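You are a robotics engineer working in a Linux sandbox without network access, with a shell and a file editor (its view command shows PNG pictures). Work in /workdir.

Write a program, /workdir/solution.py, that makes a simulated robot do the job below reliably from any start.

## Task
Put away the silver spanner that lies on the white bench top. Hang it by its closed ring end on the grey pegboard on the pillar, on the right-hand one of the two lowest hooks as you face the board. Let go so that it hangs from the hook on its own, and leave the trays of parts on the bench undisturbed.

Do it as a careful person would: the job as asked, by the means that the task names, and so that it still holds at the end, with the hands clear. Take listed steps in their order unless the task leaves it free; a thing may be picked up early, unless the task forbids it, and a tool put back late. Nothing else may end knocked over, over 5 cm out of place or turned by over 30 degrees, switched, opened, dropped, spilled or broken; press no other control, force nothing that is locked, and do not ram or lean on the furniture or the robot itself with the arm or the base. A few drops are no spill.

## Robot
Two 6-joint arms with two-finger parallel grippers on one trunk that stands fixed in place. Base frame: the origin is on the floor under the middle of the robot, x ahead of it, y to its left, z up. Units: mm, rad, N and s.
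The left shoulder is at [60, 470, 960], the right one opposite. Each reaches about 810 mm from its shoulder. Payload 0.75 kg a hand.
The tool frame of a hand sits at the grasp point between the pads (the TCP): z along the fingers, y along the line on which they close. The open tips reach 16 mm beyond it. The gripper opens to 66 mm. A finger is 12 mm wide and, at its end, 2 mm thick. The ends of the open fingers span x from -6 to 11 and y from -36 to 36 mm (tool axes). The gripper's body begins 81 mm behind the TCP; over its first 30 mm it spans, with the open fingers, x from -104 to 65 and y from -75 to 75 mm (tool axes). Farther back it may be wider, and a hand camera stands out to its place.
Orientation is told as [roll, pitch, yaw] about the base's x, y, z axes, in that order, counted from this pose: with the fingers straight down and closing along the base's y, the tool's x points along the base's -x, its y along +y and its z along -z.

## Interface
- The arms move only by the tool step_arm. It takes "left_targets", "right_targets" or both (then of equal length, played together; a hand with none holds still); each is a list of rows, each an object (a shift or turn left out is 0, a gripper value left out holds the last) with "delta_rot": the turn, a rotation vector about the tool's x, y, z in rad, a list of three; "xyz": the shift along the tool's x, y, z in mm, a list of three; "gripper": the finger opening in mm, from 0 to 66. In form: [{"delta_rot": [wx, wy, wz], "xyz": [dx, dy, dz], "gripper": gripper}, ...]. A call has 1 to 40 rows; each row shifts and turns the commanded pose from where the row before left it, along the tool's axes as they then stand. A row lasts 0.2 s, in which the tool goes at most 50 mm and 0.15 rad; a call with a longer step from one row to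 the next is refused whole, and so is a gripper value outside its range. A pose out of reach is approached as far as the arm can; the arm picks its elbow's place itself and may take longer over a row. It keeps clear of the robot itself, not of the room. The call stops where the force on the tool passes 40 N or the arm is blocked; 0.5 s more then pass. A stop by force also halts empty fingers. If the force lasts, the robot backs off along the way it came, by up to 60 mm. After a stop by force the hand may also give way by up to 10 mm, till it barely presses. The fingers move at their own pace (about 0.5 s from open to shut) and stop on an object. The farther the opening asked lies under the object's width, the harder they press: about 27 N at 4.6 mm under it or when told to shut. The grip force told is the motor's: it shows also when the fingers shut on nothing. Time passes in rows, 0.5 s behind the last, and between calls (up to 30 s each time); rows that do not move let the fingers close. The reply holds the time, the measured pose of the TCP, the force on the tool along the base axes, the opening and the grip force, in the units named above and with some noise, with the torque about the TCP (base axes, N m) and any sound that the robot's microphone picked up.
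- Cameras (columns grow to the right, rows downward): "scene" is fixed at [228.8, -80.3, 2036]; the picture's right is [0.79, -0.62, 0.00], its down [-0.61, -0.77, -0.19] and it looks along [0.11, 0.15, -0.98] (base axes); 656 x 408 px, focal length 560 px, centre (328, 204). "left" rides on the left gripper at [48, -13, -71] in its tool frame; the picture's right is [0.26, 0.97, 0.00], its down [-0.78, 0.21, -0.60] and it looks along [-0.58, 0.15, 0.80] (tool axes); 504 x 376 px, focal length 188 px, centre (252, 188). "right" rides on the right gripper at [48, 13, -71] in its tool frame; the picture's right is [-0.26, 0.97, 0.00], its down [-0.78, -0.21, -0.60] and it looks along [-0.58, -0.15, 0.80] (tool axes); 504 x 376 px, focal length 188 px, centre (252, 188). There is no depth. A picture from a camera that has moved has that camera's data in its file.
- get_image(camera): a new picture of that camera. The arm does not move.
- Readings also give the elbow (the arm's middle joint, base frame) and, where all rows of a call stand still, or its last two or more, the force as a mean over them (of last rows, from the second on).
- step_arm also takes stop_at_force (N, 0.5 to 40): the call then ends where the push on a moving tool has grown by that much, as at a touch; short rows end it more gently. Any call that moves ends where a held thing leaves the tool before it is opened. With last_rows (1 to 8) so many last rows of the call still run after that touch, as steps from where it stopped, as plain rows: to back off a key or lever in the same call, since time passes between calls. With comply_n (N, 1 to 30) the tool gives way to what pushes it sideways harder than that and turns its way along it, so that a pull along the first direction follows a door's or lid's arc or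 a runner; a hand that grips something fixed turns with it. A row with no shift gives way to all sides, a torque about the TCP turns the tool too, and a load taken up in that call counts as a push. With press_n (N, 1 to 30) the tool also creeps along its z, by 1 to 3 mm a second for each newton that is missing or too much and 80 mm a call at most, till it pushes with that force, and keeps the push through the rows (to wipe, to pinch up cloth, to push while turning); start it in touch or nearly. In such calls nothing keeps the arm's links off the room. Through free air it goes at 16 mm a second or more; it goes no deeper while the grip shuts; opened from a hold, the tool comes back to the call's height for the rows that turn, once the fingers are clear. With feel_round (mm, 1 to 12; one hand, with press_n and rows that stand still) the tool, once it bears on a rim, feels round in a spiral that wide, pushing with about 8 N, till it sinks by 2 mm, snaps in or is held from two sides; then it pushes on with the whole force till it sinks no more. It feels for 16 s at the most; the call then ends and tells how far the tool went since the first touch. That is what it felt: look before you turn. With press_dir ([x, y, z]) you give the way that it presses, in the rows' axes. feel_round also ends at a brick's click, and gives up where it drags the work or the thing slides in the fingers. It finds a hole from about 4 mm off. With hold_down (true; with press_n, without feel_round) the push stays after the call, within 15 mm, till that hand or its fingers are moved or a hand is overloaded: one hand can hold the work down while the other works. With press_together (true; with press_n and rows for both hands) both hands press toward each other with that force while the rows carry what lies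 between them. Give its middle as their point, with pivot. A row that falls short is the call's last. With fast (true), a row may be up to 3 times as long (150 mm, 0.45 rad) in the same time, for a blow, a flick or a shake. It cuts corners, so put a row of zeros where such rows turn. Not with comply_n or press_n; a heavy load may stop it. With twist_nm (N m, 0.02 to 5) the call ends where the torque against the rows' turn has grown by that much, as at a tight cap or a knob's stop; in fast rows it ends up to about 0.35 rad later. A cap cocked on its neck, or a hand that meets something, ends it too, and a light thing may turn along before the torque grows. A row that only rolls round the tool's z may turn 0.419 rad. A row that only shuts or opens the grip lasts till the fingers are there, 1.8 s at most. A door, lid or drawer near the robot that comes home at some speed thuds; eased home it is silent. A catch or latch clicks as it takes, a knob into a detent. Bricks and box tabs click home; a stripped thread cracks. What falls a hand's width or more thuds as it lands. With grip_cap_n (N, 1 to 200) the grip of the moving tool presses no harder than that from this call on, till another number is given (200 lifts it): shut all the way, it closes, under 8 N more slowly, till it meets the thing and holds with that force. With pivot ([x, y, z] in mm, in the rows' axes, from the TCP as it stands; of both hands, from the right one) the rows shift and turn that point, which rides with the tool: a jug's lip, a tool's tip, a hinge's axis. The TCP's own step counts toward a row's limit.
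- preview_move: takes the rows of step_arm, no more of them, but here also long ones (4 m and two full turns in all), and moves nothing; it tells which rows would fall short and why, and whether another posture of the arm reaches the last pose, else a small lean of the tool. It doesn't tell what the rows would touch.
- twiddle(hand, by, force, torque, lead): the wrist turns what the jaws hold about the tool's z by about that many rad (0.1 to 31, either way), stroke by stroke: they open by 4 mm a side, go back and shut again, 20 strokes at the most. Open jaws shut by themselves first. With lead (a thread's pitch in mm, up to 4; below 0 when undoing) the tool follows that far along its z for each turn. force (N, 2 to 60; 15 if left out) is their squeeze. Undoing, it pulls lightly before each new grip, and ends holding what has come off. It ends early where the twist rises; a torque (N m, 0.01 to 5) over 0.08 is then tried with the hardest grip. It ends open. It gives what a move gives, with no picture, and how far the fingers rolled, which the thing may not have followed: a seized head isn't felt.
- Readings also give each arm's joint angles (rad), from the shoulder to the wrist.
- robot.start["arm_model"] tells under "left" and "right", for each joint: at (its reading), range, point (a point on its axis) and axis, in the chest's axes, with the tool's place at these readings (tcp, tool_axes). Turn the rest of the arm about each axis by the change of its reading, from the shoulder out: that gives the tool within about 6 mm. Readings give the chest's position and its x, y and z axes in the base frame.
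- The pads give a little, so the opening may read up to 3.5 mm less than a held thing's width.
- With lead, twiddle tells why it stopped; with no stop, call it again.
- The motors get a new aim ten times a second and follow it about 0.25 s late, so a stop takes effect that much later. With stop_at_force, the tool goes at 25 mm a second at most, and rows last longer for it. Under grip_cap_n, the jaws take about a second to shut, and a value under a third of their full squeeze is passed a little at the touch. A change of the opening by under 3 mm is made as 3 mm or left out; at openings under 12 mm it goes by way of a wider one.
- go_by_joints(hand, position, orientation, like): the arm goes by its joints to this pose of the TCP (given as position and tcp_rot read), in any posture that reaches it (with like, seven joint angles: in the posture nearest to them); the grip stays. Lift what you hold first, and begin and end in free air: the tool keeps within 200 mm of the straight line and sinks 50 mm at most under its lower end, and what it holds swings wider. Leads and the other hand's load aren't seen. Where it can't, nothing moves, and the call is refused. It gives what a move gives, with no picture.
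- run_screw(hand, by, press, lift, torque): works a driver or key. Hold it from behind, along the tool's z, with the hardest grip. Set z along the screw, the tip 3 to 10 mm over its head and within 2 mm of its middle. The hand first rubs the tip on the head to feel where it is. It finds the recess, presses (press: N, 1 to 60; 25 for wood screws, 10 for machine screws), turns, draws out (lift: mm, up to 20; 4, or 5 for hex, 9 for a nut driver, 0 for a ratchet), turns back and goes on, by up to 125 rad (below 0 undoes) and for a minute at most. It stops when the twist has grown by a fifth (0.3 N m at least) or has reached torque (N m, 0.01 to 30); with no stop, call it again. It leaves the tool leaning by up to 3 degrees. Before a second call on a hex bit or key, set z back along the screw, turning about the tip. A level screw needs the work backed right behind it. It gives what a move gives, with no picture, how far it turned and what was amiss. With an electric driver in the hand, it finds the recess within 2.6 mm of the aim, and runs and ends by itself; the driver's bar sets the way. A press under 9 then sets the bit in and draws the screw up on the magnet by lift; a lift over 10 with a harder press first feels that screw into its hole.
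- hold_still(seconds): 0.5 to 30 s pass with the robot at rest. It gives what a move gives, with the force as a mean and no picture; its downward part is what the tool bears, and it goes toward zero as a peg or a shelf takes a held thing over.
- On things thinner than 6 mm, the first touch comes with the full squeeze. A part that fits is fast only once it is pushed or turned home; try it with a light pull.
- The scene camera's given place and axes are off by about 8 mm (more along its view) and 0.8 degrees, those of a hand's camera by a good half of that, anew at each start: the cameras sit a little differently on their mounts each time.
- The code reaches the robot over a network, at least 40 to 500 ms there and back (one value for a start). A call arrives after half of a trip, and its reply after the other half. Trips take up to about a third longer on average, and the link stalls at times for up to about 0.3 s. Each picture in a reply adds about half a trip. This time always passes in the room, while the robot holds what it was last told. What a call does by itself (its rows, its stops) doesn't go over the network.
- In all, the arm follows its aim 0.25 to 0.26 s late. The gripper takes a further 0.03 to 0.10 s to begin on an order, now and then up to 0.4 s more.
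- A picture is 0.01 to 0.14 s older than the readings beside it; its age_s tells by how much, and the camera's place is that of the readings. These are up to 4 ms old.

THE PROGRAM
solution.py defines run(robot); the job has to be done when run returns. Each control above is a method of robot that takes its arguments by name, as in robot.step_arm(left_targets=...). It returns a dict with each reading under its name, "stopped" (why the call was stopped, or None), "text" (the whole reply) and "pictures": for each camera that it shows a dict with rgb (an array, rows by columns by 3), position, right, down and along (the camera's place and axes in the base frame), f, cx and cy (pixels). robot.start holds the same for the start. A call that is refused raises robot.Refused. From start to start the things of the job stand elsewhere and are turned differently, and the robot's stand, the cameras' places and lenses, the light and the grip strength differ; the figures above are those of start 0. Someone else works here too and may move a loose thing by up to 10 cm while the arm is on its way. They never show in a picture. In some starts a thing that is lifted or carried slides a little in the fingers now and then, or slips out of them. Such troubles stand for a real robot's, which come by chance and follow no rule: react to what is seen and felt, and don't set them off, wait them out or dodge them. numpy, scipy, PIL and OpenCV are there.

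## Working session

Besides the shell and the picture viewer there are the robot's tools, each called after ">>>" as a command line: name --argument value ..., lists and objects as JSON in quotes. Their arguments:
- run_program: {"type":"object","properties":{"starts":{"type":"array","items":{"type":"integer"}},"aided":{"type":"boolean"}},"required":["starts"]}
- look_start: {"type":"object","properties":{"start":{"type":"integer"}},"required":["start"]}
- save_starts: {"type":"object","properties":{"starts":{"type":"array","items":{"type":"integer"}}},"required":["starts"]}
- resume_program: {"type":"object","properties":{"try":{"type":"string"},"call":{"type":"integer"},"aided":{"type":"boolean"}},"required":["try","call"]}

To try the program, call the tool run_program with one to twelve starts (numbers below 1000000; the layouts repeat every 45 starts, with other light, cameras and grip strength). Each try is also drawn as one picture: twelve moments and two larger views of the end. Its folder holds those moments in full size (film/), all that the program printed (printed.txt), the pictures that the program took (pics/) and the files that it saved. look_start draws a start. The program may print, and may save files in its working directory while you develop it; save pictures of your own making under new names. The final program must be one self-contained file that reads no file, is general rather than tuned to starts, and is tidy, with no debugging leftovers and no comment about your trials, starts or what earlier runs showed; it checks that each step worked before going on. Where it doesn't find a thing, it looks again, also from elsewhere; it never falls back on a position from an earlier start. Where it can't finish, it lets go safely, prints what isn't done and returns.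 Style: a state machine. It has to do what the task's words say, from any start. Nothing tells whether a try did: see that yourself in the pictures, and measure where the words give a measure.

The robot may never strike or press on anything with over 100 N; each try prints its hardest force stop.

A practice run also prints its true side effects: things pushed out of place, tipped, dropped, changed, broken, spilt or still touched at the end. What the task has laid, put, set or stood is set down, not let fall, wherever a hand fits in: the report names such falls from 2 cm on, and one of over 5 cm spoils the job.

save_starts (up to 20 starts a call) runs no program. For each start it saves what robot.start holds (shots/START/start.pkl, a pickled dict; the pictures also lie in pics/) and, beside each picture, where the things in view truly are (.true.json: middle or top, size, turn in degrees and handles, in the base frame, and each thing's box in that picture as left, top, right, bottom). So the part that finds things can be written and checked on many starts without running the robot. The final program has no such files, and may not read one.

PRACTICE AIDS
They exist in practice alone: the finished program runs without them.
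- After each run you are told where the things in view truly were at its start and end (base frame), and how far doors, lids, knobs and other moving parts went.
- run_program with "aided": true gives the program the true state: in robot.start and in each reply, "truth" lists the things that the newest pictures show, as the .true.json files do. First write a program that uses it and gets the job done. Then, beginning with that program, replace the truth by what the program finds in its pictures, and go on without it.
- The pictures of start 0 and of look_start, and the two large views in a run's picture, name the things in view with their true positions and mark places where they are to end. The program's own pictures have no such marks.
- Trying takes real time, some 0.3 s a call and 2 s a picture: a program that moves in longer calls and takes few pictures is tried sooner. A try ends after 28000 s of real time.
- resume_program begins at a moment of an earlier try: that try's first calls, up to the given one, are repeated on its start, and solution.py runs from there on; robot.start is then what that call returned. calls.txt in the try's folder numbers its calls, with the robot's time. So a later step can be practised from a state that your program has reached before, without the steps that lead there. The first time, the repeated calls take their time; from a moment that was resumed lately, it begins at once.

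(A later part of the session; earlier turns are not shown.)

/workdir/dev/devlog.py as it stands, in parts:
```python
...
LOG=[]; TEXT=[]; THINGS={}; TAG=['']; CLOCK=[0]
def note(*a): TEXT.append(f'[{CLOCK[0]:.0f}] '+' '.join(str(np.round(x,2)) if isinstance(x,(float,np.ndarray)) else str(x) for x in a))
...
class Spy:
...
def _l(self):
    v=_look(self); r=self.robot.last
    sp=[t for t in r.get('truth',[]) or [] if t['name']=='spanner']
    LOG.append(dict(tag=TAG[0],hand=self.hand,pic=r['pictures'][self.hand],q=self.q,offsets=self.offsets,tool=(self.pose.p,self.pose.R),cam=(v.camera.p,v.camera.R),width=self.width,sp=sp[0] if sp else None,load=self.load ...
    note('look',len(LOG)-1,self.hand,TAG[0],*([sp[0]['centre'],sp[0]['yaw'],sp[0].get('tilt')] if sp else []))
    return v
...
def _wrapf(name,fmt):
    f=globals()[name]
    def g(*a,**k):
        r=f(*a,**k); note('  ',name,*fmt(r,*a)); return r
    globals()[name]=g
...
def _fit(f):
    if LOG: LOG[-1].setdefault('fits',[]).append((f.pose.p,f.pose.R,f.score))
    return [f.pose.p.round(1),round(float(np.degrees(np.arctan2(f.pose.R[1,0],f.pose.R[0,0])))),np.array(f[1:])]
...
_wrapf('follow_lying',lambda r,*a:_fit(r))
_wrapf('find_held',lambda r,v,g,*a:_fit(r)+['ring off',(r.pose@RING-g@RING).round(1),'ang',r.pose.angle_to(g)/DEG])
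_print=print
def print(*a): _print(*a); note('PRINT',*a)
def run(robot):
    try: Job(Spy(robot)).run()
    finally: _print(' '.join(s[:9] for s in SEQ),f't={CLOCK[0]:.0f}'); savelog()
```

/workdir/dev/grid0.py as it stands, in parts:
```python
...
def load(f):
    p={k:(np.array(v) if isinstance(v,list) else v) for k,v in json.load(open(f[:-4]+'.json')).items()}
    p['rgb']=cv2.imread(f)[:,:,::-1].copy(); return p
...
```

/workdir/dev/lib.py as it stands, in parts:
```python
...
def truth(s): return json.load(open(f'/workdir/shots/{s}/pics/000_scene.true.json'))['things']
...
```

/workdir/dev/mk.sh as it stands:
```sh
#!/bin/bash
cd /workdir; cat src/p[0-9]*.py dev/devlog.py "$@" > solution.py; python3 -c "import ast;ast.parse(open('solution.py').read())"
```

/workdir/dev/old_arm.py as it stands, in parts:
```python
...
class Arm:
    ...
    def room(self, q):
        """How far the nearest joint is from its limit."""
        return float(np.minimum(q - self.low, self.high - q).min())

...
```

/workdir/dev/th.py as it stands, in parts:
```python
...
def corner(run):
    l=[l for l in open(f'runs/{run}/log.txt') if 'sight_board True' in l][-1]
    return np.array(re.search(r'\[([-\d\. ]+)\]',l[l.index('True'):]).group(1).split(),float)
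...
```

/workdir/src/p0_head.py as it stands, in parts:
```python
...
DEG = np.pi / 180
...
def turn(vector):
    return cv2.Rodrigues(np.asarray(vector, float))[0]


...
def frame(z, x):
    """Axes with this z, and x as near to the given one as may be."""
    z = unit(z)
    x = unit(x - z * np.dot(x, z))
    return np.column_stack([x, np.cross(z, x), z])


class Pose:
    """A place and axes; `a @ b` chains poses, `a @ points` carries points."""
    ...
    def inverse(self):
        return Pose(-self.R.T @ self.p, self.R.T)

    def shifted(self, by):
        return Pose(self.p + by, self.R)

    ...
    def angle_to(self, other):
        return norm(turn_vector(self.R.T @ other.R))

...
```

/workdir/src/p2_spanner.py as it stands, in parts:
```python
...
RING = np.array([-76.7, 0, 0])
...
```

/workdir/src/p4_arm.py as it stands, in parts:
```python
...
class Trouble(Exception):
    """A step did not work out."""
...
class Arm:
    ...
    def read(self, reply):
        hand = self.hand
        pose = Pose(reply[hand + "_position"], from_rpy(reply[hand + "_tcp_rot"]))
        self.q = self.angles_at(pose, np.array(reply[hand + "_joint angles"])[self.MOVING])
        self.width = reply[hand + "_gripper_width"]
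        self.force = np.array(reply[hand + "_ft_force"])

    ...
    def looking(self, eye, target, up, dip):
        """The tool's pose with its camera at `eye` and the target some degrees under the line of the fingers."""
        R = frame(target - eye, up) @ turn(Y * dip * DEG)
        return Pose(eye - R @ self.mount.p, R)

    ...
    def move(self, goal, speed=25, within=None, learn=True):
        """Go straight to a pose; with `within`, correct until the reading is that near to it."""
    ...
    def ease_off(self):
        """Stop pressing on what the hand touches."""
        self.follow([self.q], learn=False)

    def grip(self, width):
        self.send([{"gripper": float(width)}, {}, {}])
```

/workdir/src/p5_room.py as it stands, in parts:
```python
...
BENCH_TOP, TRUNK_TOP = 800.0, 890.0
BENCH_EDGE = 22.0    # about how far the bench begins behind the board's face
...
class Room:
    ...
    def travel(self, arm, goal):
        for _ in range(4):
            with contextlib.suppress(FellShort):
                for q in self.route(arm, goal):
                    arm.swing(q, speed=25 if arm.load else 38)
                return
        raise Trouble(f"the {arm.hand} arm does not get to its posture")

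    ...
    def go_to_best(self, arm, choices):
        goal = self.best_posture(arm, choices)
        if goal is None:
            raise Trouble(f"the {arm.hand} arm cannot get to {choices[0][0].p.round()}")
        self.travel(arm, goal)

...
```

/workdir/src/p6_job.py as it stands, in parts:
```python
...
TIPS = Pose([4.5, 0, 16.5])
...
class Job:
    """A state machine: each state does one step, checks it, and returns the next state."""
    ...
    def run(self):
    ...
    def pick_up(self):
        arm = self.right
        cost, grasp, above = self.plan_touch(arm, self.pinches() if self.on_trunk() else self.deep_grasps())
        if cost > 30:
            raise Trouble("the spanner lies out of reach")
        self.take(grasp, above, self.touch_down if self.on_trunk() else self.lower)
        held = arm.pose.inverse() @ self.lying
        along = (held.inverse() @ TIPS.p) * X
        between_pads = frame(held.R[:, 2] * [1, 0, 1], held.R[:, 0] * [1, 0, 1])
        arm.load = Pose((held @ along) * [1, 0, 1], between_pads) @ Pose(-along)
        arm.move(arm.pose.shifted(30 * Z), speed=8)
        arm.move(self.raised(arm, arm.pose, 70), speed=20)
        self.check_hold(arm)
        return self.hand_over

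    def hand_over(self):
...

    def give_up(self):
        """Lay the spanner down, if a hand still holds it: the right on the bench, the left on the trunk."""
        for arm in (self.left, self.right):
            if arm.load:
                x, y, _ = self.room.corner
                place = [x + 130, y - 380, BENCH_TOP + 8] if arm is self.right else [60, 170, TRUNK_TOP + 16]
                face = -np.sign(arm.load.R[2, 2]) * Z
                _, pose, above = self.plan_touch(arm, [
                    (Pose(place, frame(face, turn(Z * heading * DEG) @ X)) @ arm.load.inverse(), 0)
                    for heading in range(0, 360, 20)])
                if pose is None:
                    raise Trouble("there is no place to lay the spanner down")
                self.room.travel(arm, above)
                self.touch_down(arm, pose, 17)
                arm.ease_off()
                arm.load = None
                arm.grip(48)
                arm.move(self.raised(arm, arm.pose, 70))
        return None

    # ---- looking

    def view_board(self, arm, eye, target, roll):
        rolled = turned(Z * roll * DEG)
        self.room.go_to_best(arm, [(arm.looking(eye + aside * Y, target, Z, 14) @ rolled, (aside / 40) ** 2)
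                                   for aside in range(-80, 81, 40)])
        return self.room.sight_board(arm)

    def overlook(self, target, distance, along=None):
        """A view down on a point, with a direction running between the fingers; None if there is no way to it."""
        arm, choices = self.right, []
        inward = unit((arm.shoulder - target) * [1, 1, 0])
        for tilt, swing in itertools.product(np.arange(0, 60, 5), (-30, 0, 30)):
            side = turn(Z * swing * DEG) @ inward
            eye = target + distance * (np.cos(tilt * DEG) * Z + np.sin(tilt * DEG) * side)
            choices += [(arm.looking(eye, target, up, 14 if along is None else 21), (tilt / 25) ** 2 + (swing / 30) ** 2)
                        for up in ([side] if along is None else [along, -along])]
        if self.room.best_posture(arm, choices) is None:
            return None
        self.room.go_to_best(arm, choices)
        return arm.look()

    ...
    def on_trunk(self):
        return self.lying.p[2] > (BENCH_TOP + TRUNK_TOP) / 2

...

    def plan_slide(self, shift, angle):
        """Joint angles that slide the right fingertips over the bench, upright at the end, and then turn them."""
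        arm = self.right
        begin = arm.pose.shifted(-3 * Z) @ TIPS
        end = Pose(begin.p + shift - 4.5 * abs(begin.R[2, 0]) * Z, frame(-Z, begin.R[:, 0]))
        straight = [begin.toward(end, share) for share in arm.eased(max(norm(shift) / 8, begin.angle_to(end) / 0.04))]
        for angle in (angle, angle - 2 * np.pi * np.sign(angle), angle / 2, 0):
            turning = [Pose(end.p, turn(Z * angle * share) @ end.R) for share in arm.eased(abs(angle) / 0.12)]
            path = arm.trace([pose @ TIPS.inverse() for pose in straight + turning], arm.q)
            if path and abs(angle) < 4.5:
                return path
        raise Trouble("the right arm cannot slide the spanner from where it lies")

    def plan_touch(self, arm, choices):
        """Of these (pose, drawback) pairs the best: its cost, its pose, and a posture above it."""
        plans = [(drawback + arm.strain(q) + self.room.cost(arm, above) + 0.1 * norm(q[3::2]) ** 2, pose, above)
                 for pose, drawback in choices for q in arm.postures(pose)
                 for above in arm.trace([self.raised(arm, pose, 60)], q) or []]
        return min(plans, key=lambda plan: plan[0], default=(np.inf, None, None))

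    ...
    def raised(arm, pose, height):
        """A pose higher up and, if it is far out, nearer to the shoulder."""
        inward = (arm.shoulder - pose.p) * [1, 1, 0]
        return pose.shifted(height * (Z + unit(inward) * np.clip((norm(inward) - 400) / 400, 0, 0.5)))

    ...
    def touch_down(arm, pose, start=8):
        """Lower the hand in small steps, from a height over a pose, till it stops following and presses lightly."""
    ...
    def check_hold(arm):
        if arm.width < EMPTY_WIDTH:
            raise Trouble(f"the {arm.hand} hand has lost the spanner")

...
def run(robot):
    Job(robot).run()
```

```bash
cd /workdir && python3 - <<'E'
p='src/p6_job.py'; s=open(p).read()
s=s.replace('''        arm.move(arm.pose.shifted(30 * Z), speed=8)
        arm.move(self.raised(arm, arm.pose, 70), speed=20)
        self.check_hold(arm)
        return self.hand_over
''','''        arm.move(arm.pose.shifted(32 * Z), speed=8)
        self.room.go_to_best(arm, self.lifts())
        self.check_hold(arm)
        return self.hand_over
''')
s=s.replace('''    def plan_slide(self, shift, angle):''','''    def lifts(self):
        """Poses in which the right hand holds the spanner clear of the top that it lay on, and well over that top."""
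        here = self.right.pose
        x = 60 if self.on_trunk() else self.room.corner[0] + BENCH_EDGE + 55
        return [(Pose([x - short, here.p[1], here.p[2] + 50], turn(-Y * lean * DEG) @ here.R), short / 8 + lean / 30)
                for short in range(0, 81, 20) for lean in range(0, 41, 10)]

    def plan_slide(self, shift, angle):''')
a=s.index('    def give_up(self'); b=s.index('    # ---- looking')
s=s[:a]+'''    def give_up(self):
        """Lay the spanner down, if a hand still holds it: the right on the bench, the left on the trunk."""
        for arm in (self.left, self.right):
            if arm.load:
                x, y, _ = self.room.corner
                place = [x + 110, y - 380, BENCH_TOP] if arm is self.right else [60, 170, TRUNK_TOP]
                level = frame(-np.sign(arm.load.R[2, 2]) * Z, X) @ arm.load.R.T
                _, pose, above = self.plan_touch(arm, [
                    (Pose(place, turn(Z * heading * DEG) @ turn(-Y * lean * DEG) @ level) @ TIPS.inverse(), lean)
                    for heading in range(0, 360, 20) for lean in (0, 5)])
                if pose is None:
                    raise Trouble("there is no place to lay the spanner down")
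                self.room.travel(arm, above)
                with contextlib.suppress(Trouble):
                    self.touch_down(arm, pose, 23)
                arm.ease_off()
                arm.load = None
                arm.grip(48)
                arm.move(self.raised(arm, arm.pose, 70))
        return None

'''.replace(" @ turn(-Y * lean * DEG) @ level) @ TIPS.inverse(), lean)\n                    for heading in range(0, 360, 20) for lean in (0, 5)])"," @ level) @ TIPS.inverse(), 0)\n                    for heading in range(0, 360, 20)])")+s[b:]
s=s.replace('''        """A view down on a point, with a direction running between the fingers; None if there is no way to it."""
        arm, choices = self.right, []
''','''        """A view down on a point, with a direction running between the fingers; None if there is no way to it.

        After a vain search, it is taken from another side.
        """
        arm, choices, aslant = self.right, [], 15 * (self.troubles["find_spanner"] % 3)
''')
s=s.replace('''            choices += [(arm.looking(eye, target, up, 14 if along is None else 21), (tilt / 25) ** 2 + (swing / 30) ** 2)
''','''            drawback = ((tilt - aslant) / 25) ** 2 + (swing / 30) ** 2
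            choices += [(arm.looking(eye, target, up, 14 if along is None else 21), drawback)
''')
open(p,'w').write(s)

p='dev/devlog.py'; s=open(p).read()
s=s.replace("t=CLOCK[0]))","t=CLOCK[0],other=[((a.pose.p,a.pose.R),a.load and (a.load.p,a.load.R)) for a in ARMS if a is not self]))")
s=s.replace("LOG=[];","ARMS=[]; LOG=[];")
s=s.replace("""_wrapf('find_held',lambda r,v,g,*a:_fit(r)+['ring off',(r.pose@RING-g@RING).round(1),'ang',r.pose.angle_to(g)/DEG])
""","""_nl=Job.note_load
def _n(self,holder,fit):
    if fit.pose:
        g=holder.pose@holder.load
        note('   held',holder.hand[0],*_fit(fit),'ring off',(fit.pose@RING-g@RING).round(1),'ang',fit.pose.angle_to(g)/DEG,'pads',(fit.pose.inverse()@holder.pose.p).round(1),'x',(holder.pose.inverse()@fit.pose).R[:,0])
    return _nl(self,holder,fit)
Job.note_load=_n
""")
s=s.replace("    try: Job(Spy(robot)).run()","    job=Job(Spy(robot)); ARMS[:]=[job.left,job.right]\n    try: job.run()")
open(p,'w').write(s)
E
grep -n "def give_up" -A22 src/p6_job.py; dev/mk.sh; python3 - <<'E'
exec(open('/workdir/dev/lib.py').read())
for s in range(30):
    T={t['name']:t for t in truth(s)}
    sp=T.get('spanner'); h=T.get('bottom right pegboard hook',{}).get('top')
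    print(s, sp and (sp['centre'],sp['yaw']), h, sp and h and (sp['centre'][0]-h[0]-72, sp['centre'][1]-h[1]))
E
```

```text
270:    def give_up(self):
271-        """Lay the spanner down, if a hand still holds it: the right on the bench, the left on the trunk."""
272-        for arm in (self.left, self.right):
273-            if arm.load:
274-                x, y, _ = self.room.corner
275-                place = [x + 110, y - 380, BENCH_TOP] if arm is self.right else [60, 170, TRUNK_TOP]
276-                level = frame(-np.sign(arm.load.R[2, 2]) * Z, X) @ arm.load.R.T
277-                _, pose, above = self.plan_touch(arm, [
278-                    (Pose(place, turn(Z * heading * DEG) @ level) @ TIPS.inverse(), 0)
279-                    for heading in range(0, 360, 20)])
280-                if pose is None:
281-                    raise Trouble("there is no place to lay the spanner down")
282-                self.room.travel(arm, above)
283-                with contextlib.suppress(Trouble):
284-                    self.touch_down(arm, pose, 23)
285-                arm.ease_off()
286-                arm.load = None
287-                arm.grip(48)
288-                arm.move(self.raised(arm, arm.pose, 70))
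289-        return None
290-
291-    # ---- looking
292-
0 ([593.0, -192.0, 804.0], -20.0) [429.0, 141.0, 1227.0] (92.0, -333.0)
1 ([579.0, -403.0, 804.0], -152.0) [429.0, 91.0, 1227.0] (78.0, -494.0)
2 ([535.0, -173.0, 804.0], 85.0) [379.0, 191.0, 1227.0] (84.0, -364.0)
3 ([651.0, -341.0, 804.0], 57.0) [429.0, 141.0, 1227.0] (150.0, -482.0)
4 ([586.0, -263.0, 804.0], 151.0) [429.0, 141.0, 1227.0] (85.0, -404.0)
5 ([655.0, -222.0, 804.0], 85.0) [379.0, 141.0, 1227.0] (204.0, -363.0)
6 ([627.0, -312.0, 804.0], 152.0) [429.0, 41.0, 1227.0] (126.0, -353.0)
7 ([612.0, -288.0, 804.0], 152.0) [429.0, 91.0, 1227.0] (111.0, -379.0)
8 ([614.0, -308.0, 804.0], 116.0) [429.0, 41.0, 1227.0] (113.0, -349.0)
9 ([602.0, -368.0, 804.0], -113.0) [429.0, 141.0, 1227.0] (101.0, -509.0)
10 ([624.0, -246.0, 804.0], -73.0) [379.0, 91.0, 1227.0] (173.0, -337.0)
11 ([517.0, -197.0, 804.0], 1.0) [379.0, 141.0, 1227.0] (66.0, -338.0)
12 ([671.0, -333.0, 804.0], 155.0) [429.0, 141.0, 1227.0] (170.0, -474.0)
13 ([689.0, -262.0, 804.0], 89.0) [479.0, 91.0, 1227.0] (138.0, -353.0)
14 ([645.0, -151.0, 804.0], -48.0) [429.0, 91.0, 1227.0] (144.0, -242.0)
15 ([597.0, -174.0, 804.0], 74.0) [379.0, 141.0, 1227.0] (146.0, -315.0)
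16 ([431.0, -112.0, 804.0], 79.0) [229.0, 141.0, 1227.0] (130.0, -253.0)
17 ([605.0, -365.0, 804.0], 148.0) [379.0, 91.0, 1227.0] (154.0, -456.0)
18 ([584.0, -78.0, 804.0], 142.0) [379.0, 191.0, 1227.0] (133.0, -269.0)
19 ([575.0, -91.0, 804.0], 78.0) [379.0, 141.0, 1227.0] (124.0, -232.0)
20 ([640.0, -242.0, 804.0], 134.0) [429.0, 141.0, 1227.0] (139.0, -383.0)
21 ([533.0, -288.0, 804.0], 99.0) [429.0, 141.0, 1227.0] (32.0, -429.0)
22 ([626.0, -337.0, 804.0], 133.0) [379.0, 91.0, 1227.0] (175.0, -428.0)
23 ([597.0, -410.0, 804.0], 138.0) [429.0, 91.0, 1227.0] (96.0, -501.0)
24 ([656.0, -267.0, 804.0], -22.0) [429.0, 141.0, 1227.0] (155.0, -408.0)
25 ([545.0, -363.0, 804.0], -45.0) [379.0, 91.0, 1227.0] (94.0, -454.0)
26 ([658.0, -257.0, 804.0], 96.0) [429.0, 91.0, 1227.0] (157.0, -348.0)
27 ([661.0, -307.0, 804.0], 67.0) [429.0, 141.0, 1227.0] (160.0, -448.0)
28 ([706.0, -290.0, 804.0], 91.0) [429.0, 141.0, 1227.0] (205.0, -431.0)
29 ([691.0, -314.0, 804.0], 68.0) [429.0, 141.0, 1227.0] (190.0, -455.0)
```

>>> run_program --starts '[9,21,26,0,1,2,4,6,11,12,13,14]' --aided true

```text
start 9: the program ran to its end; ended at 411 s after 167 calls; force stops 0; side effects: none; picture: runs/039_start9/film.png
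truly, at the start (base frame, mm): spanner middle [602.0, -368.0, 804.0], turned -113.0 degrees; bottom right pegboard hook top [429.0, 141.0, 1227.0], turned -90.0 degrees
truly, at the end (base frame, mm): spanner middle [432.0, 142.0, 1145.0], turned 168.0 degrees; bottom right pegboard hook top [429.0, 141.0, 1227.0], turned -90.0 degrees; machine fan switch middle [682.0, -10.0, 1255.0], turned to -0.0 degrees (shut 0.0, open 90.0)
truly, parts that move: machine fan switch turns from 0 (shut) to 90 (open) degrees: -0 at the start, -0 to -0 on the way, -0 at the end; aisle fan switch turns from 0 (shut) to 90 (open) degrees: 0 at the start, 0 to 0 on the way, 0 at the end; arbor press ram slides from 0 (shut) to 86 (open) mm: -0 at the start, -0 to -0 on the way, -0 at the end
Trouble in slide_to_edge: the spanner is no longer where it lay.
The spanner hangs on the hook.
find_boar find_hook find_span slide_to_ recover find_span slide_to_ pull_clos find_span slide_to_ find_span slide_to_ find_span pick_up hand_over go_to_hoo thread lower_on_ let_go check_han t=411

start 21: the program ran to its end; ended at 348 s after 160 calls; force stops 0; side effects: none; picture: runs/039_start21/film.png
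truly, at the start (base frame, mm): spanner middle [533.0, -288.0, 804.0], turned 99.0 degrees; bottom right pegboard hook top [429.0, 141.0, 1227.0], turned -90.0 degrees
truly, at the end (base frame, mm): spanner middle [432.0, 142.0, 1145.0], turned 172.0 degrees; bottom right pegboard hook top [429.0, 141.0, 1227.0], turned -90.0 degrees
truly, parts that move: machine fan switch turns from 0 (shut) to 90 (open) degrees: -0 at the start, -0 to -0 on the way, -0 at the end
Trouble in hand_over: the spanner is not to be seen in the right hand.
Trouble in hand_over: the spanner is not to be seen in the right hand.
Trouble in hand_over: the spanner is not to be seen in the right hand.
Trouble in hand_over: the spanner is not to be seen in the right hand.
The spanner hangs on the hook.
find_boar find_hook find_span slide_to_ find_span slide_to_ find_span pick_up hand_over recover hand_over recover hand_over recover hand_over recover hand_over go_to_hoo thread lower_on_ let_go check_han t=348

start 26: the program ran to its end; ended at 295 s after 153 calls; force stops 0; side effects: none; picture: runs/039_start26/film.png
truly, at the start (base frame, mm): spanner middle [658.0, -257.0, 804.0], turned 96.0 degrees; bottom right pegboard hook top [429.0, 91.0, 1227.0], turned -90.0 degrees
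truly, at the end (base frame, mm): spanner middle [434.0, 92.0, 1144.0], turned 167.0 degrees; bottom right pegboard hook top [429.0, 91.0, 1227.0], turned -90.0 degrees; machine fan switch middle [682.0, -60.0, 1255.0], turned to -0.0 degrees (shut 0.0, open 90.0)
truly, parts that move: machine fan switch turns from 0 (shut) to 90 (open) degrees: -0 at the start, -0 to -0 on the way, -0 at the end
The spanner hangs on the hook.
find_boar find_hook find_span slide_to_ pull_clos find_span slide_to_ find_span slide_to_ find_span pick_up hand_over go_to_hoo thread lower_on_ let_go check_han t=295

start 0: the program ran to its end; ended at 435 s after 187 calls; force stops 1, the hardest at 40 N; side effects: none; picture: runs/039_start0/film.png
truly, at the start (base frame, mm): spanner middle [593.0, -192.0, 804.0], turned -20.0 degrees; bottom right pegboard hook top [429.0, 141.0, 1227.0], turned -90.0 degrees
truly, at the end (base frame, mm): spanner middle [515.0, -207.0, 802.0], turned 71.0 degrees; bottom right pegboard hook top [429.0, 141.0, 1227.0], turned -90.0 degrees; unlocked pin housing middle [810.0, -203.0, 815.0], turned -94.0 degrees; unlocked pin housing middle [811.0, -297.0, 815.0], turned -87.0 degrees; parts tray middle [840.0, -250.0, 808.0], turned -90.0 degrees; unlocked pin housing middle [870.0, -203.0, 815.0], turned -90.0 degrees; unlocked pin housing middle [871.0, -298.0, 815.0], turned -94.0 degrees; machine fan switch middle [682.0, -10.0, 1255.0], turned to -0.0 degrees (shut 0.0, open 90.0); unpressed network jack middle [840.0, -443.0, 813.0], turned -94.0 degrees; parts tray middle [840.0, -490.0, 808.0], turned -90.0 degrees
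truly, parts that move: machine fan switch turns from 0 (shut) to 90 (open) degrees: -0 at the start, -0 to -0 on the way, -0 at the end; aisle fan switch turns from 0 (shut) to 90 (open) degrees: 0 at the start, 0 to 0 on the way, 0 at the end
Trouble in slide_to_edge: the spanner is no longer where it lay.
Trouble in slide_to_edge: the right arm was stopped in row 6 (right hand): the arm was blocked; the commanded pose is now the measured one.
Trouble in slide_to_edge: the right arm was stopped in row 20 (right hand): the arm was blocked; the commanded pose is now the measured one.
Trouble in slide_to_edge: the right arm was stopped in row 20 (right hand): the arm was blocked; the commanded pose is now the measured one.
Trouble in slide_to_edge: the right arm was stopped in row 9 (right hand): the force on the tool passed its limit at 40 N (the readings are from after the stop); the commanded pose is now the measured one.
Trouble in slide_to_edge: the right arm was stopped in row 22 (right hand): the arm was blocked; the commanded pose is now the measured one.
Trouble in slide_to_edge: the right arm was stopped in row 20 (right hand): the arm was blocked (hand on something outside); the commanded pose is now the measured one.
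Not done: the spanner is not seen to hang on the hook.
find_boar find_hook find_span slide_to_ recover find_span slide_to_ pull_clos find_span slide_to_ recover find_span slide_to_ recover find_span slide_to_ recover find_span slide_to_ recover find_span slide_to_ recover find_span slide_to_ recover give_up t=435

start 1: the program ran to its end; ended at 280 s after 126 calls; force stops 0; side effects: none; picture: runs/039_start1/film.png
truly, at the start (base frame, mm): spanner middle [579.0, -403.0, 804.0], turned -152.0 degrees; bottom right pegboard hook top [429.0, 91.0, 1227.0], turned -90.0 degrees
truly, at the end (base frame, mm): spanner middle [431.0, 92.0, 1145.0], turned 167.0 degrees; bottom right pegboard hook top [429.0, 91.0, 1227.0], turned -90.0 degrees; machine fan switch middle [682.0, -60.0, 1255.0], turned to -0.0 degrees (shut 0.0, open 90.0)
truly, parts that move: machine fan switch turns from 0 (shut) to 90 (open) degrees: -0 at the start, -0 to -0 on the way, -0 at the end
The spanner hangs on the hook.
find_boar find_hook find_span slide_to_ find_span slide_to_ find_span pick_up hand_over go_to_hoo thread lower_on_ let_go check_han t=279

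start 2: the program ran to its end; ended at 278 s after 133 calls; force stops 0; side effects: none; picture: runs/039_start2/film.png
truly, at the start (base frame, mm): spanner middle [535.0, -173.0, 804.0], turned 85.0 degrees; bottom right pegboard hook top [379.0, 191.0, 1227.0], turned -90.0 degrees
truly, at the end (base frame, mm): spanner middle [380.0, 191.0, 1145.0], turned 176.0 degrees; bottom right pegboard hook top [379.0, 191.0, 1227.0], turned -90.0 degrees
truly, parts that move: machine fan switch turns from 0 (shut) to 90 (open) degrees: -0 at the start, -0 to -0 on the way, -0 at the end
The spanner hangs on the hook.
find_boar find_hook find_span slide_to_ find_span slide_to_ find_span pick_up hand_over go_to_hoo thread lower_on_ let_go check_han t=278

start 4: the program ran to its end; ended at 282 s after 145 calls; force stops 0; side effects: none; picture: runs/039_start4/film.png
truly, at the start (base frame, mm): spanner middle [586.0, -263.0, 804.0], turned 151.0 degrees; bottom right pegboard hook top [429.0, 141.0, 1227.0], turned -90.0 degrees
truly, at the end (base frame, mm): spanner middle [428.0, 143.0, 1145.0], turned 157.0 degrees; bottom right pegboard hook top [429.0, 141.0, 1227.0], turned -90.0 degrees; machine fan switch middle [682.0, -10.0, 1255.0], turned to -0.0 degrees (shut 0.0, open 90.0)
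truly, parts that move: machine fan switch turns from 0 (shut) to 90 (open) degrees: -0 at the start, -0 to -0 on the way, -0 at the end
Trouble in hand_over: the spanner is not to be seen in the right hand.
The spanner hangs on the hook.
find_boar find_hook find_span slide_to_ find_span slide_to_ find_span pick_up hand_over recover hand_over go_to_hoo thread lower_on_ let_go check_han t=282

start 6: the program ran to its end; ended at 276 s after 125 calls; force stops 0; side effects: none; picture: runs/039_start6/film.png
truly, at the start (base frame, mm): spanner middle [627.0, -312.0, 804.0], turned 152.0 degrees; bottom right pegboard hook top [429.0, 41.0, 1227.0], turned -90.0 degrees
truly, at the end (base frame, mm): spanner middle [433.0, 42.0, 1145.0], turned 155.0 degrees; bottom right pegboard hook top [429.0, 41.0, 1227.0], turned -90.0 degrees; machine fan switch middle [682.0, -110.0, 1255.0], turned to -0.0 degrees (shut 0.0, open 90.0)
truly, parts that move: machine fan switch turns from 0 (shut) to 90 (open) degrees: -0 at the start, -0 to -0 on the way, -0 at the end; aisle fan switch turns from 0 (shut) to 90 (open) degrees: 0 at the start, 0 to 0 on the way, 0 at the end
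The spanner hangs on the hook.
find_boar find_hook find_span slide_to_ find_span slide_to_ find_span pick_up hand_over go_to_hoo thread lower_on_ let_go check_han t=276

start 11: the program ran to its end; ended at 308 s after 173 calls; force stops 0; side effects: none; picture: runs/039_start11/film.png
truly, at the start (base frame, mm): spanner middle [517.0, -197.0, 804.0], turned 1.0 degrees; bottom right pegboard hook top [379.0, 141.0, 1227.0], turned -90.0 degrees
truly, at the end (base frame, mm): spanner middle [469.0, -221.0, 802.0], turned 67.0 degrees; bottom right pegboard hook top [379.0, 141.0, 1227.0], turned -90.0 degrees; unlocked pin housing middle [760.0, -203.0, 815.0], turned -94.0 degrees; unlocked pin housing middle [761.0, -297.0, 815.0], turned -87.0 degrees; parts tray middle [790.0, -250.0, 808.0], turned -90.0 degrees; unlocked pin housing middle [820.0, -203.0, 815.0], turned -90.0 degrees; unlocked pin housing middle [821.0, -298.0, 815.0], turned -94.0 degrees; unpressed network jack middle [790.0, -443.0, 813.0], turned -94.0 degrees; machine fan switch middle [632.0, -10.0, 1255.0], turned to -0.0 degrees (shut 0.0, open 90.0); parts tray middle [790.0, -490.0, 808.0], turned -90.0 degrees
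truly, parts that move: machine fan switch turns from 0 (shut) to 90 (open) degrees: -0 at the start, -0 to -0 on the way, -0 at the end
Trouble in slide_to_edge: the spanner is no longer where it lay.
Trouble in slide_to_edge: the right arm was stopped in row 40 (right hand): the arm was blocked (hand on something outside); the commanded pose is now the measured one.
Trouble in slide_to_edge: the right arm was stopped in row 19 (right hand): the arm was blocked (hand on something outside); the commanded pose is now the measured one.
Trouble in slide_to_edge: the right arm was stopped in row 19 (right hand): the arm was blocked (hand on something outside); the commanded pose is now the measured one.
Trouble in slide_to_edge: the right arm was stopped in row 18 (right hand): the arm was blocked (hand on something outside); the commanded pose is now the measured one.
Trouble in slide_to_edge: the right arm was stopped in row 18 (right hand): the arm was blocked (hand on something outside); the commanded pose is now the measured one.
Trouble in slide_to_edge: the right arm was stopped in row 19 (right hand): the arm was blocked (hand on something outside); the commanded pose is now the measured one.
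Not done: the spanner is not seen to hang on the hook.
find_boar find_hook find_span slide_to_ recover find_span slide_to_ recover find_span slide_to_ recover find_span slide_to_ recover find_span slide_to_ recover find_span slide_to_ recover find_span slide_to_ recover give_up t=308

start 12: the program ran to its end; ended at 262 s after 131 calls; force stops 0; side effects: none; picture: runs/039_start12/film.png
truly, at the start (base frame, mm): spanner middle [671.0, -333.0, 804.0], turned 155.0 degrees; bottom right pegboard hook top [429.0, 141.0, 1227.0], turned -90.0 degrees
truly, at the end (base frame, mm): spanner middle [432.0, 141.0, 1145.0], turned 174.0 degrees; bottom right pegboard hook top [429.0, 141.0, 1227.0], turned -90.0 degrees; machine fan switch middle [682.0, -10.0, 1255.0], turned to -0.0 degrees (shut 0.0, open 90.0)
truly, parts that move: machine fan switch turns from 0 (shut) to 90 (open) degrees: -0 at the start, -0 to -0 on the way, -0 at the end; aisle fan switch turns from 0 (shut) to 90 (open) degrees: 0 at the start, 0 to 0 on the way, 0 at the end
The spanner hangs on the hook.
find_boar find_hook find_span slide_to_ find_span slide_to_ find_span pick_up hand_over go_to_hoo thread lower_on_ let_go check_han t=262

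start 13: the program ran to its end; ended at 537 s after 219 calls; force stops 0; side effects: none; picture: runs/039_start13/film.png
truly, at the start (base frame, mm): spanner middle [689.0, -262.0, 804.0], turned 89.0 degrees; bottom right pegboard hook top [479.0, 91.0, 1227.0], turned -90.0 degrees
truly, at the end (base frame, mm): spanner middle [479.0, 92.0, 1145.0], turned 167.0 degrees; bottom right pegboard hook top [479.0, 91.0, 1227.0], turned -90.0 degrees; machine fan switch middle [732.0, -60.0, 1255.0], turned to -0.0 degrees (shut 0.0, open 90.0)
truly, parts that move: machine fan switch turns from 0 (shut) to 90 (open) degrees: -0 at the start, -0 to -0 on the way, -0 at the end; aisle fan switch turns from 0 (shut) to 90 (open) degrees: 0 at the start, 0 to 0 on the way, 0 at the end
Trouble in slide_to_edge: the right arm was stopped in row 18 (right hand): the held thing left the tool; the commanded pose is now the measured one.
Trouble in slide_to_edge: the spanner is no longer where it lay.
Trouble in thread: the ring does not come in line with the hook's tip.
The spanner hangs on the hook.
find_boar find_hook find_span slide_to_ pull_clos find_span slide_to_ recover find_span slide_to_ recover find_span slide_to_ find_span slide_to_ find_span pick_up hand_over go_to_hoo thread recover go_to_hoo thread lower_on_ let_go check_han t=537

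start 14: the program ran to its end; ended at 372 s after 177 calls; force stops 0; side effects: none; picture: runs/039_start14/film.png
truly, at the start (base frame, mm): spanner middle [645.0, -151.0, 804.0], turned -48.0 degrees; bottom right pegboard hook top [429.0, 91.0, 1227.0], turned -90.0 degrees
truly, at the end (base frame, mm): spanner middle [513.0, -222.0, 802.0], turned 72.0 degrees; bottom right pegboard hook top [429.0, 91.0, 1227.0], turned -90.0 degrees; unlocked pin housing middle [810.0, -253.0, 815.0], turned -94.0 degrees; unlocked pin housing middle [811.0, -347.0, 815.0], turned -87.0 degrees; parts tray middle [840.0, -300.0, 808.0], turned -90.0 degrees; unlocked pin housing middle [870.0, -253.0, 815.0], turned -90.0 degrees; unlocked pin housing middle [871.0, -348.0, 815.0], turned -94.0 degrees; unpressed network jack middle [840.0, -493.0, 813.0], turned -94.0 degrees
truly, parts that move: machine fan switch turns from 0 (shut) to 90 (open) degrees: -0 at the start, -0 to -0 on the way, -0 at the end; aisle fan switch turns from 0 (shut) to 90 (open) degrees: 0 at the start, 0 to 0 on the way, 0 at the end
Trouble in slide_to_edge: the right arm was stopped in row 10 (right hand): the arm was blocked; the commanded pose is now the measured one.
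Trouble in slide_to_edge: the right arm was stopped in row 21 (right hand): the arm was blocked (hand on something outside); the commanded pose is now the measured one.
Trouble in slide_to_edge: the right hand shut to 39 mm, not on the shaft.
Trouble in slide_to_edge: the right hand shut to 39 mm, not on the shaft.
Trouble in slide_to_edge: the right arm was stopped in row 20 (right hand): the arm was blocked (hand on something outside); the commanded pose is now the measured one.
Trouble in slide_to_edge: the right hand shut to 32 mm, not on the shaft.
Trouble in slide_to_edge: the right hand shut to 40 mm, not on the shaft.
Not done: the spanner is not seen to hang on the hook.
find_boar find_hook find_span slide_to_ pull_clos find_span slide_to_ recover find_span slide_to_ recover find_span slide_to_ recover find_span slide_to_ recover find_span slide_to_ recover find_span slide_to_ recover find_span slide_to_ recover give_up t=372
```

```bash
cd /workdir && python3 dev/brief.py 039 | cut -c1-420; for s in 0 11 14; do echo "--- $s"; awk '/== find_spanner/{f=1} f' runs/039_start$s/log.txt | grep -v "follow_lying\|grip right 52\|grip right 66" | head -75 | cut -c1-200 | grep -B6 -A6 "blocked" | head -40; done
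```

```text
039_start0 in96(593,-20°) [!slide_to_edge: the spanner is no longer where it lay.] in165(662,-23°) PULL in122(620,-25°) r12.8 [!slide_to_edge: the right arm was stopped in row 6 (right hand): the a] in30(527,60°) r13.3 [!slide_to_edge: the right arm was stopped in row 20 (right hand): the ] in26(518,68°) r13.3 [!slide_to_edge: the right arm was stopped in row 20 (right hand): the ] in18(515,70°) r12.8 [!slide_to_edge
039_start1 in72(579,-152°) r12.7 in52(559,-178°) r12.7 in19(525,-179°) r16.1 l10.4 h0:40,15 a0.7 1.3 1.7 2.0 1.3 1.0 2.2 3.5 1.0 3.2 [The spanner hangs on the hook.]
039_start11 in72(517,1°) [!slide_to_edge: the spanner is no longer where it lay.] in122(565,3°) r13.1 [!slide_to_edge: the right arm was stopped in row 40 (right hand): the ] in19(469,67°) r12.6 [!slide_to_edge: the right arm was stopped in row 19 (right hand): the ] in27(473,64°) r12.6 [!slide_to_edge: the right arm was stopped in row 19 (right hand): the ] in19(467,68°) r12.6 [!slide_to_edge: the right arm was stop
039_start12 in164(671,155°) r13.2 in51(557,-173°) r13.2 in18(523,-179°) r15.6 l10.2 h0:40,16 a4.3 a5.0 a0.6 3.2 3.4 1.8 2.4 h8:40,13 1.8 2.7 3.3 2.6 3.2 [The spanner hangs on the hook.]
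039_start13 in140(689,89°) PULL in51(602,90°) r12.7 [!slide_to_edge: the right arm was stopped in row 18 (right hand): the ] in53(601,87°) [!slide_to_edge: the spanner is no longer where it lay.] in81(632,86°) r12.6 in40(596,172°) r12.7 in18(574,-178°) r14.4 l11.8 h0:38,18 a3.8 a3.0 a2.7 a3.1 a3.5 a3.0 [!thread: the ring does not come in line with the hook's tip.] l11.8 a4.2 a1.5 2.6 3.1 2.0 2.5 2.4 2.7 3.9 0.8 4.1 [
039_start14 in142(645,-48°) PULL in80(576,-48°) r12.6 [!slide_to_edge: the right arm was stopped in row 10 (right hand): the ] in25(522,64°) r13.3 [!slide_to_edge: the right arm was stopped in row 21 (right hand): the ] in22(515,70°) r39.1 [!slide_to_edge: the right hand shut to 39 mm, not on the shaft.] in22(515,70°) r39.4 [!slide_to_edge: the right hand shut to 39 mm, not on the shaft.] in22(515,70°) r13.3 [!slide_
039_start2 in85(535,85°) r12.6 in40(499,180°) r13.0 in22(477,179°) r15.8 l10.1 h0:42,13 a1.9 4.5 4.5 3.4 2.5 1.3 2.1 2.5 2.5 3.6 [The spanner hangs on the hook.]
039_start21 in33(533,99°) r12.8 in46(554,180°) r12.8 in23(529,-179°) r15.0 [!hand_over: the spanner is not to be seen in the right hand.] r15.0 [!hand_over: the spanner is not to be seen in the right hand.] r14.4 [!hand_over: the spanner is not to be seen in the right hand.] r14.4 [!hand_over: the spanner is not to be seen in the right hand.] r13.8 l10.6 h0:41,18 a3.0 a2.3 a2.5 a0.3 1.4 0.7 1.9 1.4 1.6 0.5 1.9 1.1 3.
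039_start26 in155(658,96°) PULL in78(584,124°) r12.8 in49(556,-179°) r12.8 in19(525,180°) r14.9 l10.1 h0:41,14 a1.2 3.5 h5:42,11 3.5 3.5 2.2 1.6 1.4 3.2 3.4 3.8 [The spanner hangs on the hook.]
039_start4 in78(586,151°) r12.9 in51(557,179°) r13.2 in16(524,179°) r14.2 [!hand_over: the spanner is not to be seen in the right hand.] r13.9 l10.6 h0:44,17 a4.7 a5.4 a3.1 a3.0 a1.6 3.3 3.8 1.1 0.8 1.1 2.3 3.4 5.1 3.4 [The spanner hangs on the hook.]
039_start6 in119(627,152°) r13.1 in52(559,-179°) r13.1 in21(524,-180°) r16.3 l10.1 h0:43,15 a0.7 3.4 2.4 4.5 h7:44,11 2.8 6.8 2.1 3.8 4.0 4.4 [The spanner hangs on the hook.]
039_start9 in95(602,-113°) [!slide_to_edge: the spanner is no longer where it lay.] in188(697,-112°) PULL in91(595,-111°) r12.9 in48(554,-179°) r13.1 in19(524,-178°) r14.6 l11.7 h0:40,15 a3.5 a3.9 a2.9 a2.4 a3.3 a1.6 4.7 3.0 2.1 1.7 2.6 h9:38,18 3.4 3.2 2.7 3.3 [The spanner hangs on the hook.]
--- 0
[177]   mv r 4 [ 622. -259.  809.] err [ 0.5 -0.3  7.9] [-0.2 -0.3  0.1] q [ 0.44  0.83  1.15 -0.32  0.88  0.96] lag [ 2. -0. -7. -1. 14. -7.] F [ 4.  3. 14.] w 52.8
[179]   mv r 2 [ 623. -260.  813.] err [-0.1  0.   3. ] [-0.2 -0.1  0. ] q [ 0.44  0.83  1.15 -0.33  0.88  0.96] lag [ 3.  8. -6.  6.  8. -1.] F [12.  9. 10.] w 52.5
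[179] look 14 right slide_to_edge [620.0, -251.0, 804.0] -25.0 1
[181]    grip right 0 12.8
[193]    settle right [ 0.41  0.77  1.19  0.11  1.22 -1.19]
[193]   mv r 64 [ 545. -261.  811.] err [-13.4  14.    3.9] [ -2.1   2.9 -95.2] q [ 0.41  0.77  1.19  0.11  1.22 -1.19] lag [ 1.  0.  1.  5. -0. 25.] F [-7. -2.  8.] w 21.5
[193] PRINT Trouble in slide_to_edge: the right arm was stopped in row 6 (right hand): the arm was blocked; the commanded pose is now the measured one.
[193] == recover
[194]    grip right 48 45.5
[197]   mv r 7 [ 516. -252.  855.] err [ 1.  -0.9  0.6] [ 0.2 -0.5  0.2] q [ 0.41  0.67  1.24  0.11  1.28 -1.2 ] lag [  2.  46.   3.   1. -11.  -6.] F [22. 10. -5.] w 48.4
[197] == find_spanner
[203]   mv r 16 [ 583. -240.  953.] err [-1.6 -2.1 -1.9] [-0.5  0.4 -0.5] q [ 0.51  0.52  1.26 -0.31  1.01 -2.05] lag [ 1. 46.  6.  3.  8.  8.] F [12.  6. -4.] w 66.1
[203] look 15 right find_spanner [527.0, -246.0, 803.0] 60.0 0
--- 11
[99]   mv r 4 [ 578. -278.  810.] err [0.3 3.3 8.2] [ 0.3 -0.4 -0.4] q [ 0.38  0.8   1.15 -0.04  1.1   0.31] lag [ 3. -5. -4. -1. 15.  9.] F [-1. -0. 14.] w 52.2
[100]   mv r 2 [ 579. -275.  815.] err [-0.1  0.   3.1] [-0.1  0.1 -0.1] q [ 0.39  0.8   1.15 -0.04  1.11  0.31] lag [-2.  4. -2. -3. 15. -1.] F [-19.  -9.   5.] w 52.2
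[100] look 12 right slide_to_edge [565.0, -272.0, 804.0] 3.0 1
[102]    grip right 0 13.1
[111]    settle right [ 0.47  0.62  1.5   0.06  1.05 -1.39]
[111]   mv r 56 [ 496. -275.  814.] err [-13.4  23.7   3.7] [  0.3   3.6 -77.2] q [ 0.47  0.62  1.5   0.06  1.05 -1.39] lag [ 2. -0.  2.  7.  4. 37.] F [-2.  1. 11.] w 25.4
[111] PRINT Trouble in slide_to_edge: the right arm was stopped in row 40 (right hand): the arm was blocked (hand on something outside); the commanded pose is now the measured one.
[111] == recover
[113]    grip right 48 46.1
[115]   mv r 7 [ 474. -256.  858.] err [-2.4  1.  -0.1] [0.1 0.1 0.1] q [ 0.47  0.52  1.51  0.06  1.14 -1.42] lag [  1.  41.  11.   0. -10.  -3.] F [12.  6. -6.] w 47.5
[115] == find_spanner
[121]   mv r 19 [ 542. -271.  954.] err [2.3 2.7 0.8] [ 0.4 -0.2 -0.1] q [ 0.47  0.33  1.54 -0.2   0.84 -2.65] lag [-0. 48. -3.  3.  4.  1.] F [13.  7. -3.] w 65.9
[121] look 13 right find_spanner [469.0, -267.0, 802.0] 67.0 0
--
[147]   mv r 4 [ 472. -268.  807.] err [1.2 0.2 9.7] [ 0.1 -0.6 -0.6] q [ 0.47  0.55  1.61 -0.01  0.97 -0.71] lag [  1. -13.  -0.  -6.  14.  14.] F [-2.  0. 22.] w 51.0
[148]   mv r 2 [ 473. -268.  814.] err [-0.3  0.1  3.2] [0.1 0.  0. ] q [ 0.47  0.55  1.61 -0.01  0.97 -0.72] lag [-0.  1. -0. -0. 10. -1.] F [-2. -1. 12.] w 51.4
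[148] look 16 right slide_to_edge [469.0, -267.0, 802.0] 67.0 0
[150]    grip right 0 12.6
[155]    settle right [ 0.46  0.61  1.5   0.04  1.07 -1.19]
[155]   mv r 33 [ 495. -273.  814.] err [-14.6  13.3   3.8] [ -1.8   3.3 -89.8] q [ 0.46  0.61  1.5   0.04  1.07 -1.19] lag [ 2.  0. -0.  7.  5. 27.] F [-4.  0. 10.] w 20.6
[155] PRINT Trouble in slide_to_edge: the right arm was stopped in row 19 (right hand): the arm was blocked (hand on something outside); the commanded pose is now the measured one.
[155] == recover
[156]    grip right 48 46.1
[158]   mv r 7 [ 472. -262.  858.] err [ 0.3 -0.6  1.3] [-0.1 -0.1  0.2] q [ 0.46  0.52  1.5   0.04  1.17 -1.2 ] lag [-0. 46. -0.  0.  1. -5.] F [14.  7. -6.] w 47.7
[158] == find_spanner
[162]   mv r 8 [ 473. -277.  966.] err [-2.2  0.2 -1.8] [ 0.5  0.3 -0.1] q [ 0.55  0.5   1.2  -0.21  1.65 -0.62] lag [-3. 41. 19. 10. -7. -5.] F [ 1. -0. -8.] w 65.8
[162] look 17 right find_spanner [473.0, -259.0, 802.0] 64.0 0
--- 14
[136]   mv r 4 [ 578. -213.  810.] err [-0.6 -0.1  7.1] [-0.2  0.1  0.1] q [ 0.6   0.84  1.14 -0.52  1.06  1.43] lag [ 4. -8. -3.  6. 14. -9.] F [-0.  4. 15.] w 52.7
[137]   mv r 2 [ 577. -214.  814.] err [-0.1 -0.1  3. ] [-0.1 -0.   0.1] q [ 0.6   0.84  1.14 -0.53  1.06  1.43] lag [ 3. -1. -2.  2.  4. -3.] F [ 7.  8. 13.] w 52.4
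[137] look 11 right slide_to_edge [576.0, -215.0, 804.0] -48.0 1
[139]    grip right 0 12.6
[152]    settle right [ 0.5   0.83  1.09 -0.01  1.29 -1.17]
[152]   mv r 69 [ 541. -225.  811.] err [-14.7  16.    4.2] [ -2.1   3.3 -97.3] q [ 0.5   0.83  1.09 -0.01  1.29 -1.17] lag [ 1. -2.  4.  3. -1. 29.] F [-3. -0. 10.] w 21.1
[152] PRINT Trouble in slide_to_edge: the right arm was stopped in row 10 (right hand): the arm was blocked; the commanded pose is now the measured one.
[152] == recover
[153]    grip right 48 46.2
[155]   mv r 7 [ 512. -215.  856.] err [-0.7 -2.1 -2.7] [-0.5  0.4  0.2] q [ 0.5   0.73  1.14 -0.01  1.36 -1.2 ] lag [ 1. 48. -1. -1. -1. -5.] F [21. 12. -5.] w 47.9
[155] == find_spanner
[160]   mv r 11 [ 537. -203.  950.] err [-1.3 -0.6  1. ] [ 0.1  0.1 -0.4] q [ 0.67  0.5   1.3  -0.52  1.13 -1.44] lag [-2. 44.  1.  5.  5.  5.] F [19. 16.  0.] w 66.0
[160] look 12 right find_spanner [522.0, -219.0, 802.0] 64.0 0
--
[180]   mv r 4 [ 531. -202.  807.] err [1.1 0.8 8.3] [ 0.1 -0.4  0.2] q [ 0.51  0.77  1.2   0.01  1.11 -0.69] lag [ 1. -7. -6. -2. 15. -8.] F [ 2.  0. 15.] w 52.0
[182]   mv r 2 [ 532. -202.  813.] err [ 0.  -0.   2.9] [ 0.1  0.  -0. ] q [ 0.51  0.77  1.2   0.01  1.11 -0.69] lag [ 0.  0. -1.  1.  9. -7.] F [10.  4. 14.] w 52.0
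[182] look 15 right slide_to_edge [522.0, -219.0, 802.0] 64.0 0
[184]    grip right 0 13.3
[190]    settle right [ 0.53  0.85  1.05 -0.    1.29 -1.39]
[190]   mv r 32 [ 544. -218.  812.] err [-16.8  25.4   3.3] [ -0.2   3.3 -72. ] q [ 0.53  0.85  1.05 -0.    1.29 -1.39] lag [ 1. -0.  1.  1.  1. 37.] F [-3. -0. 10.] w 25.8
[190] PRINT Trouble in slide_to_edge: the right arm was stopped in row 21 (right hand): the arm was blocked (hand on something outside); the commanded pose is now the measured one.
```

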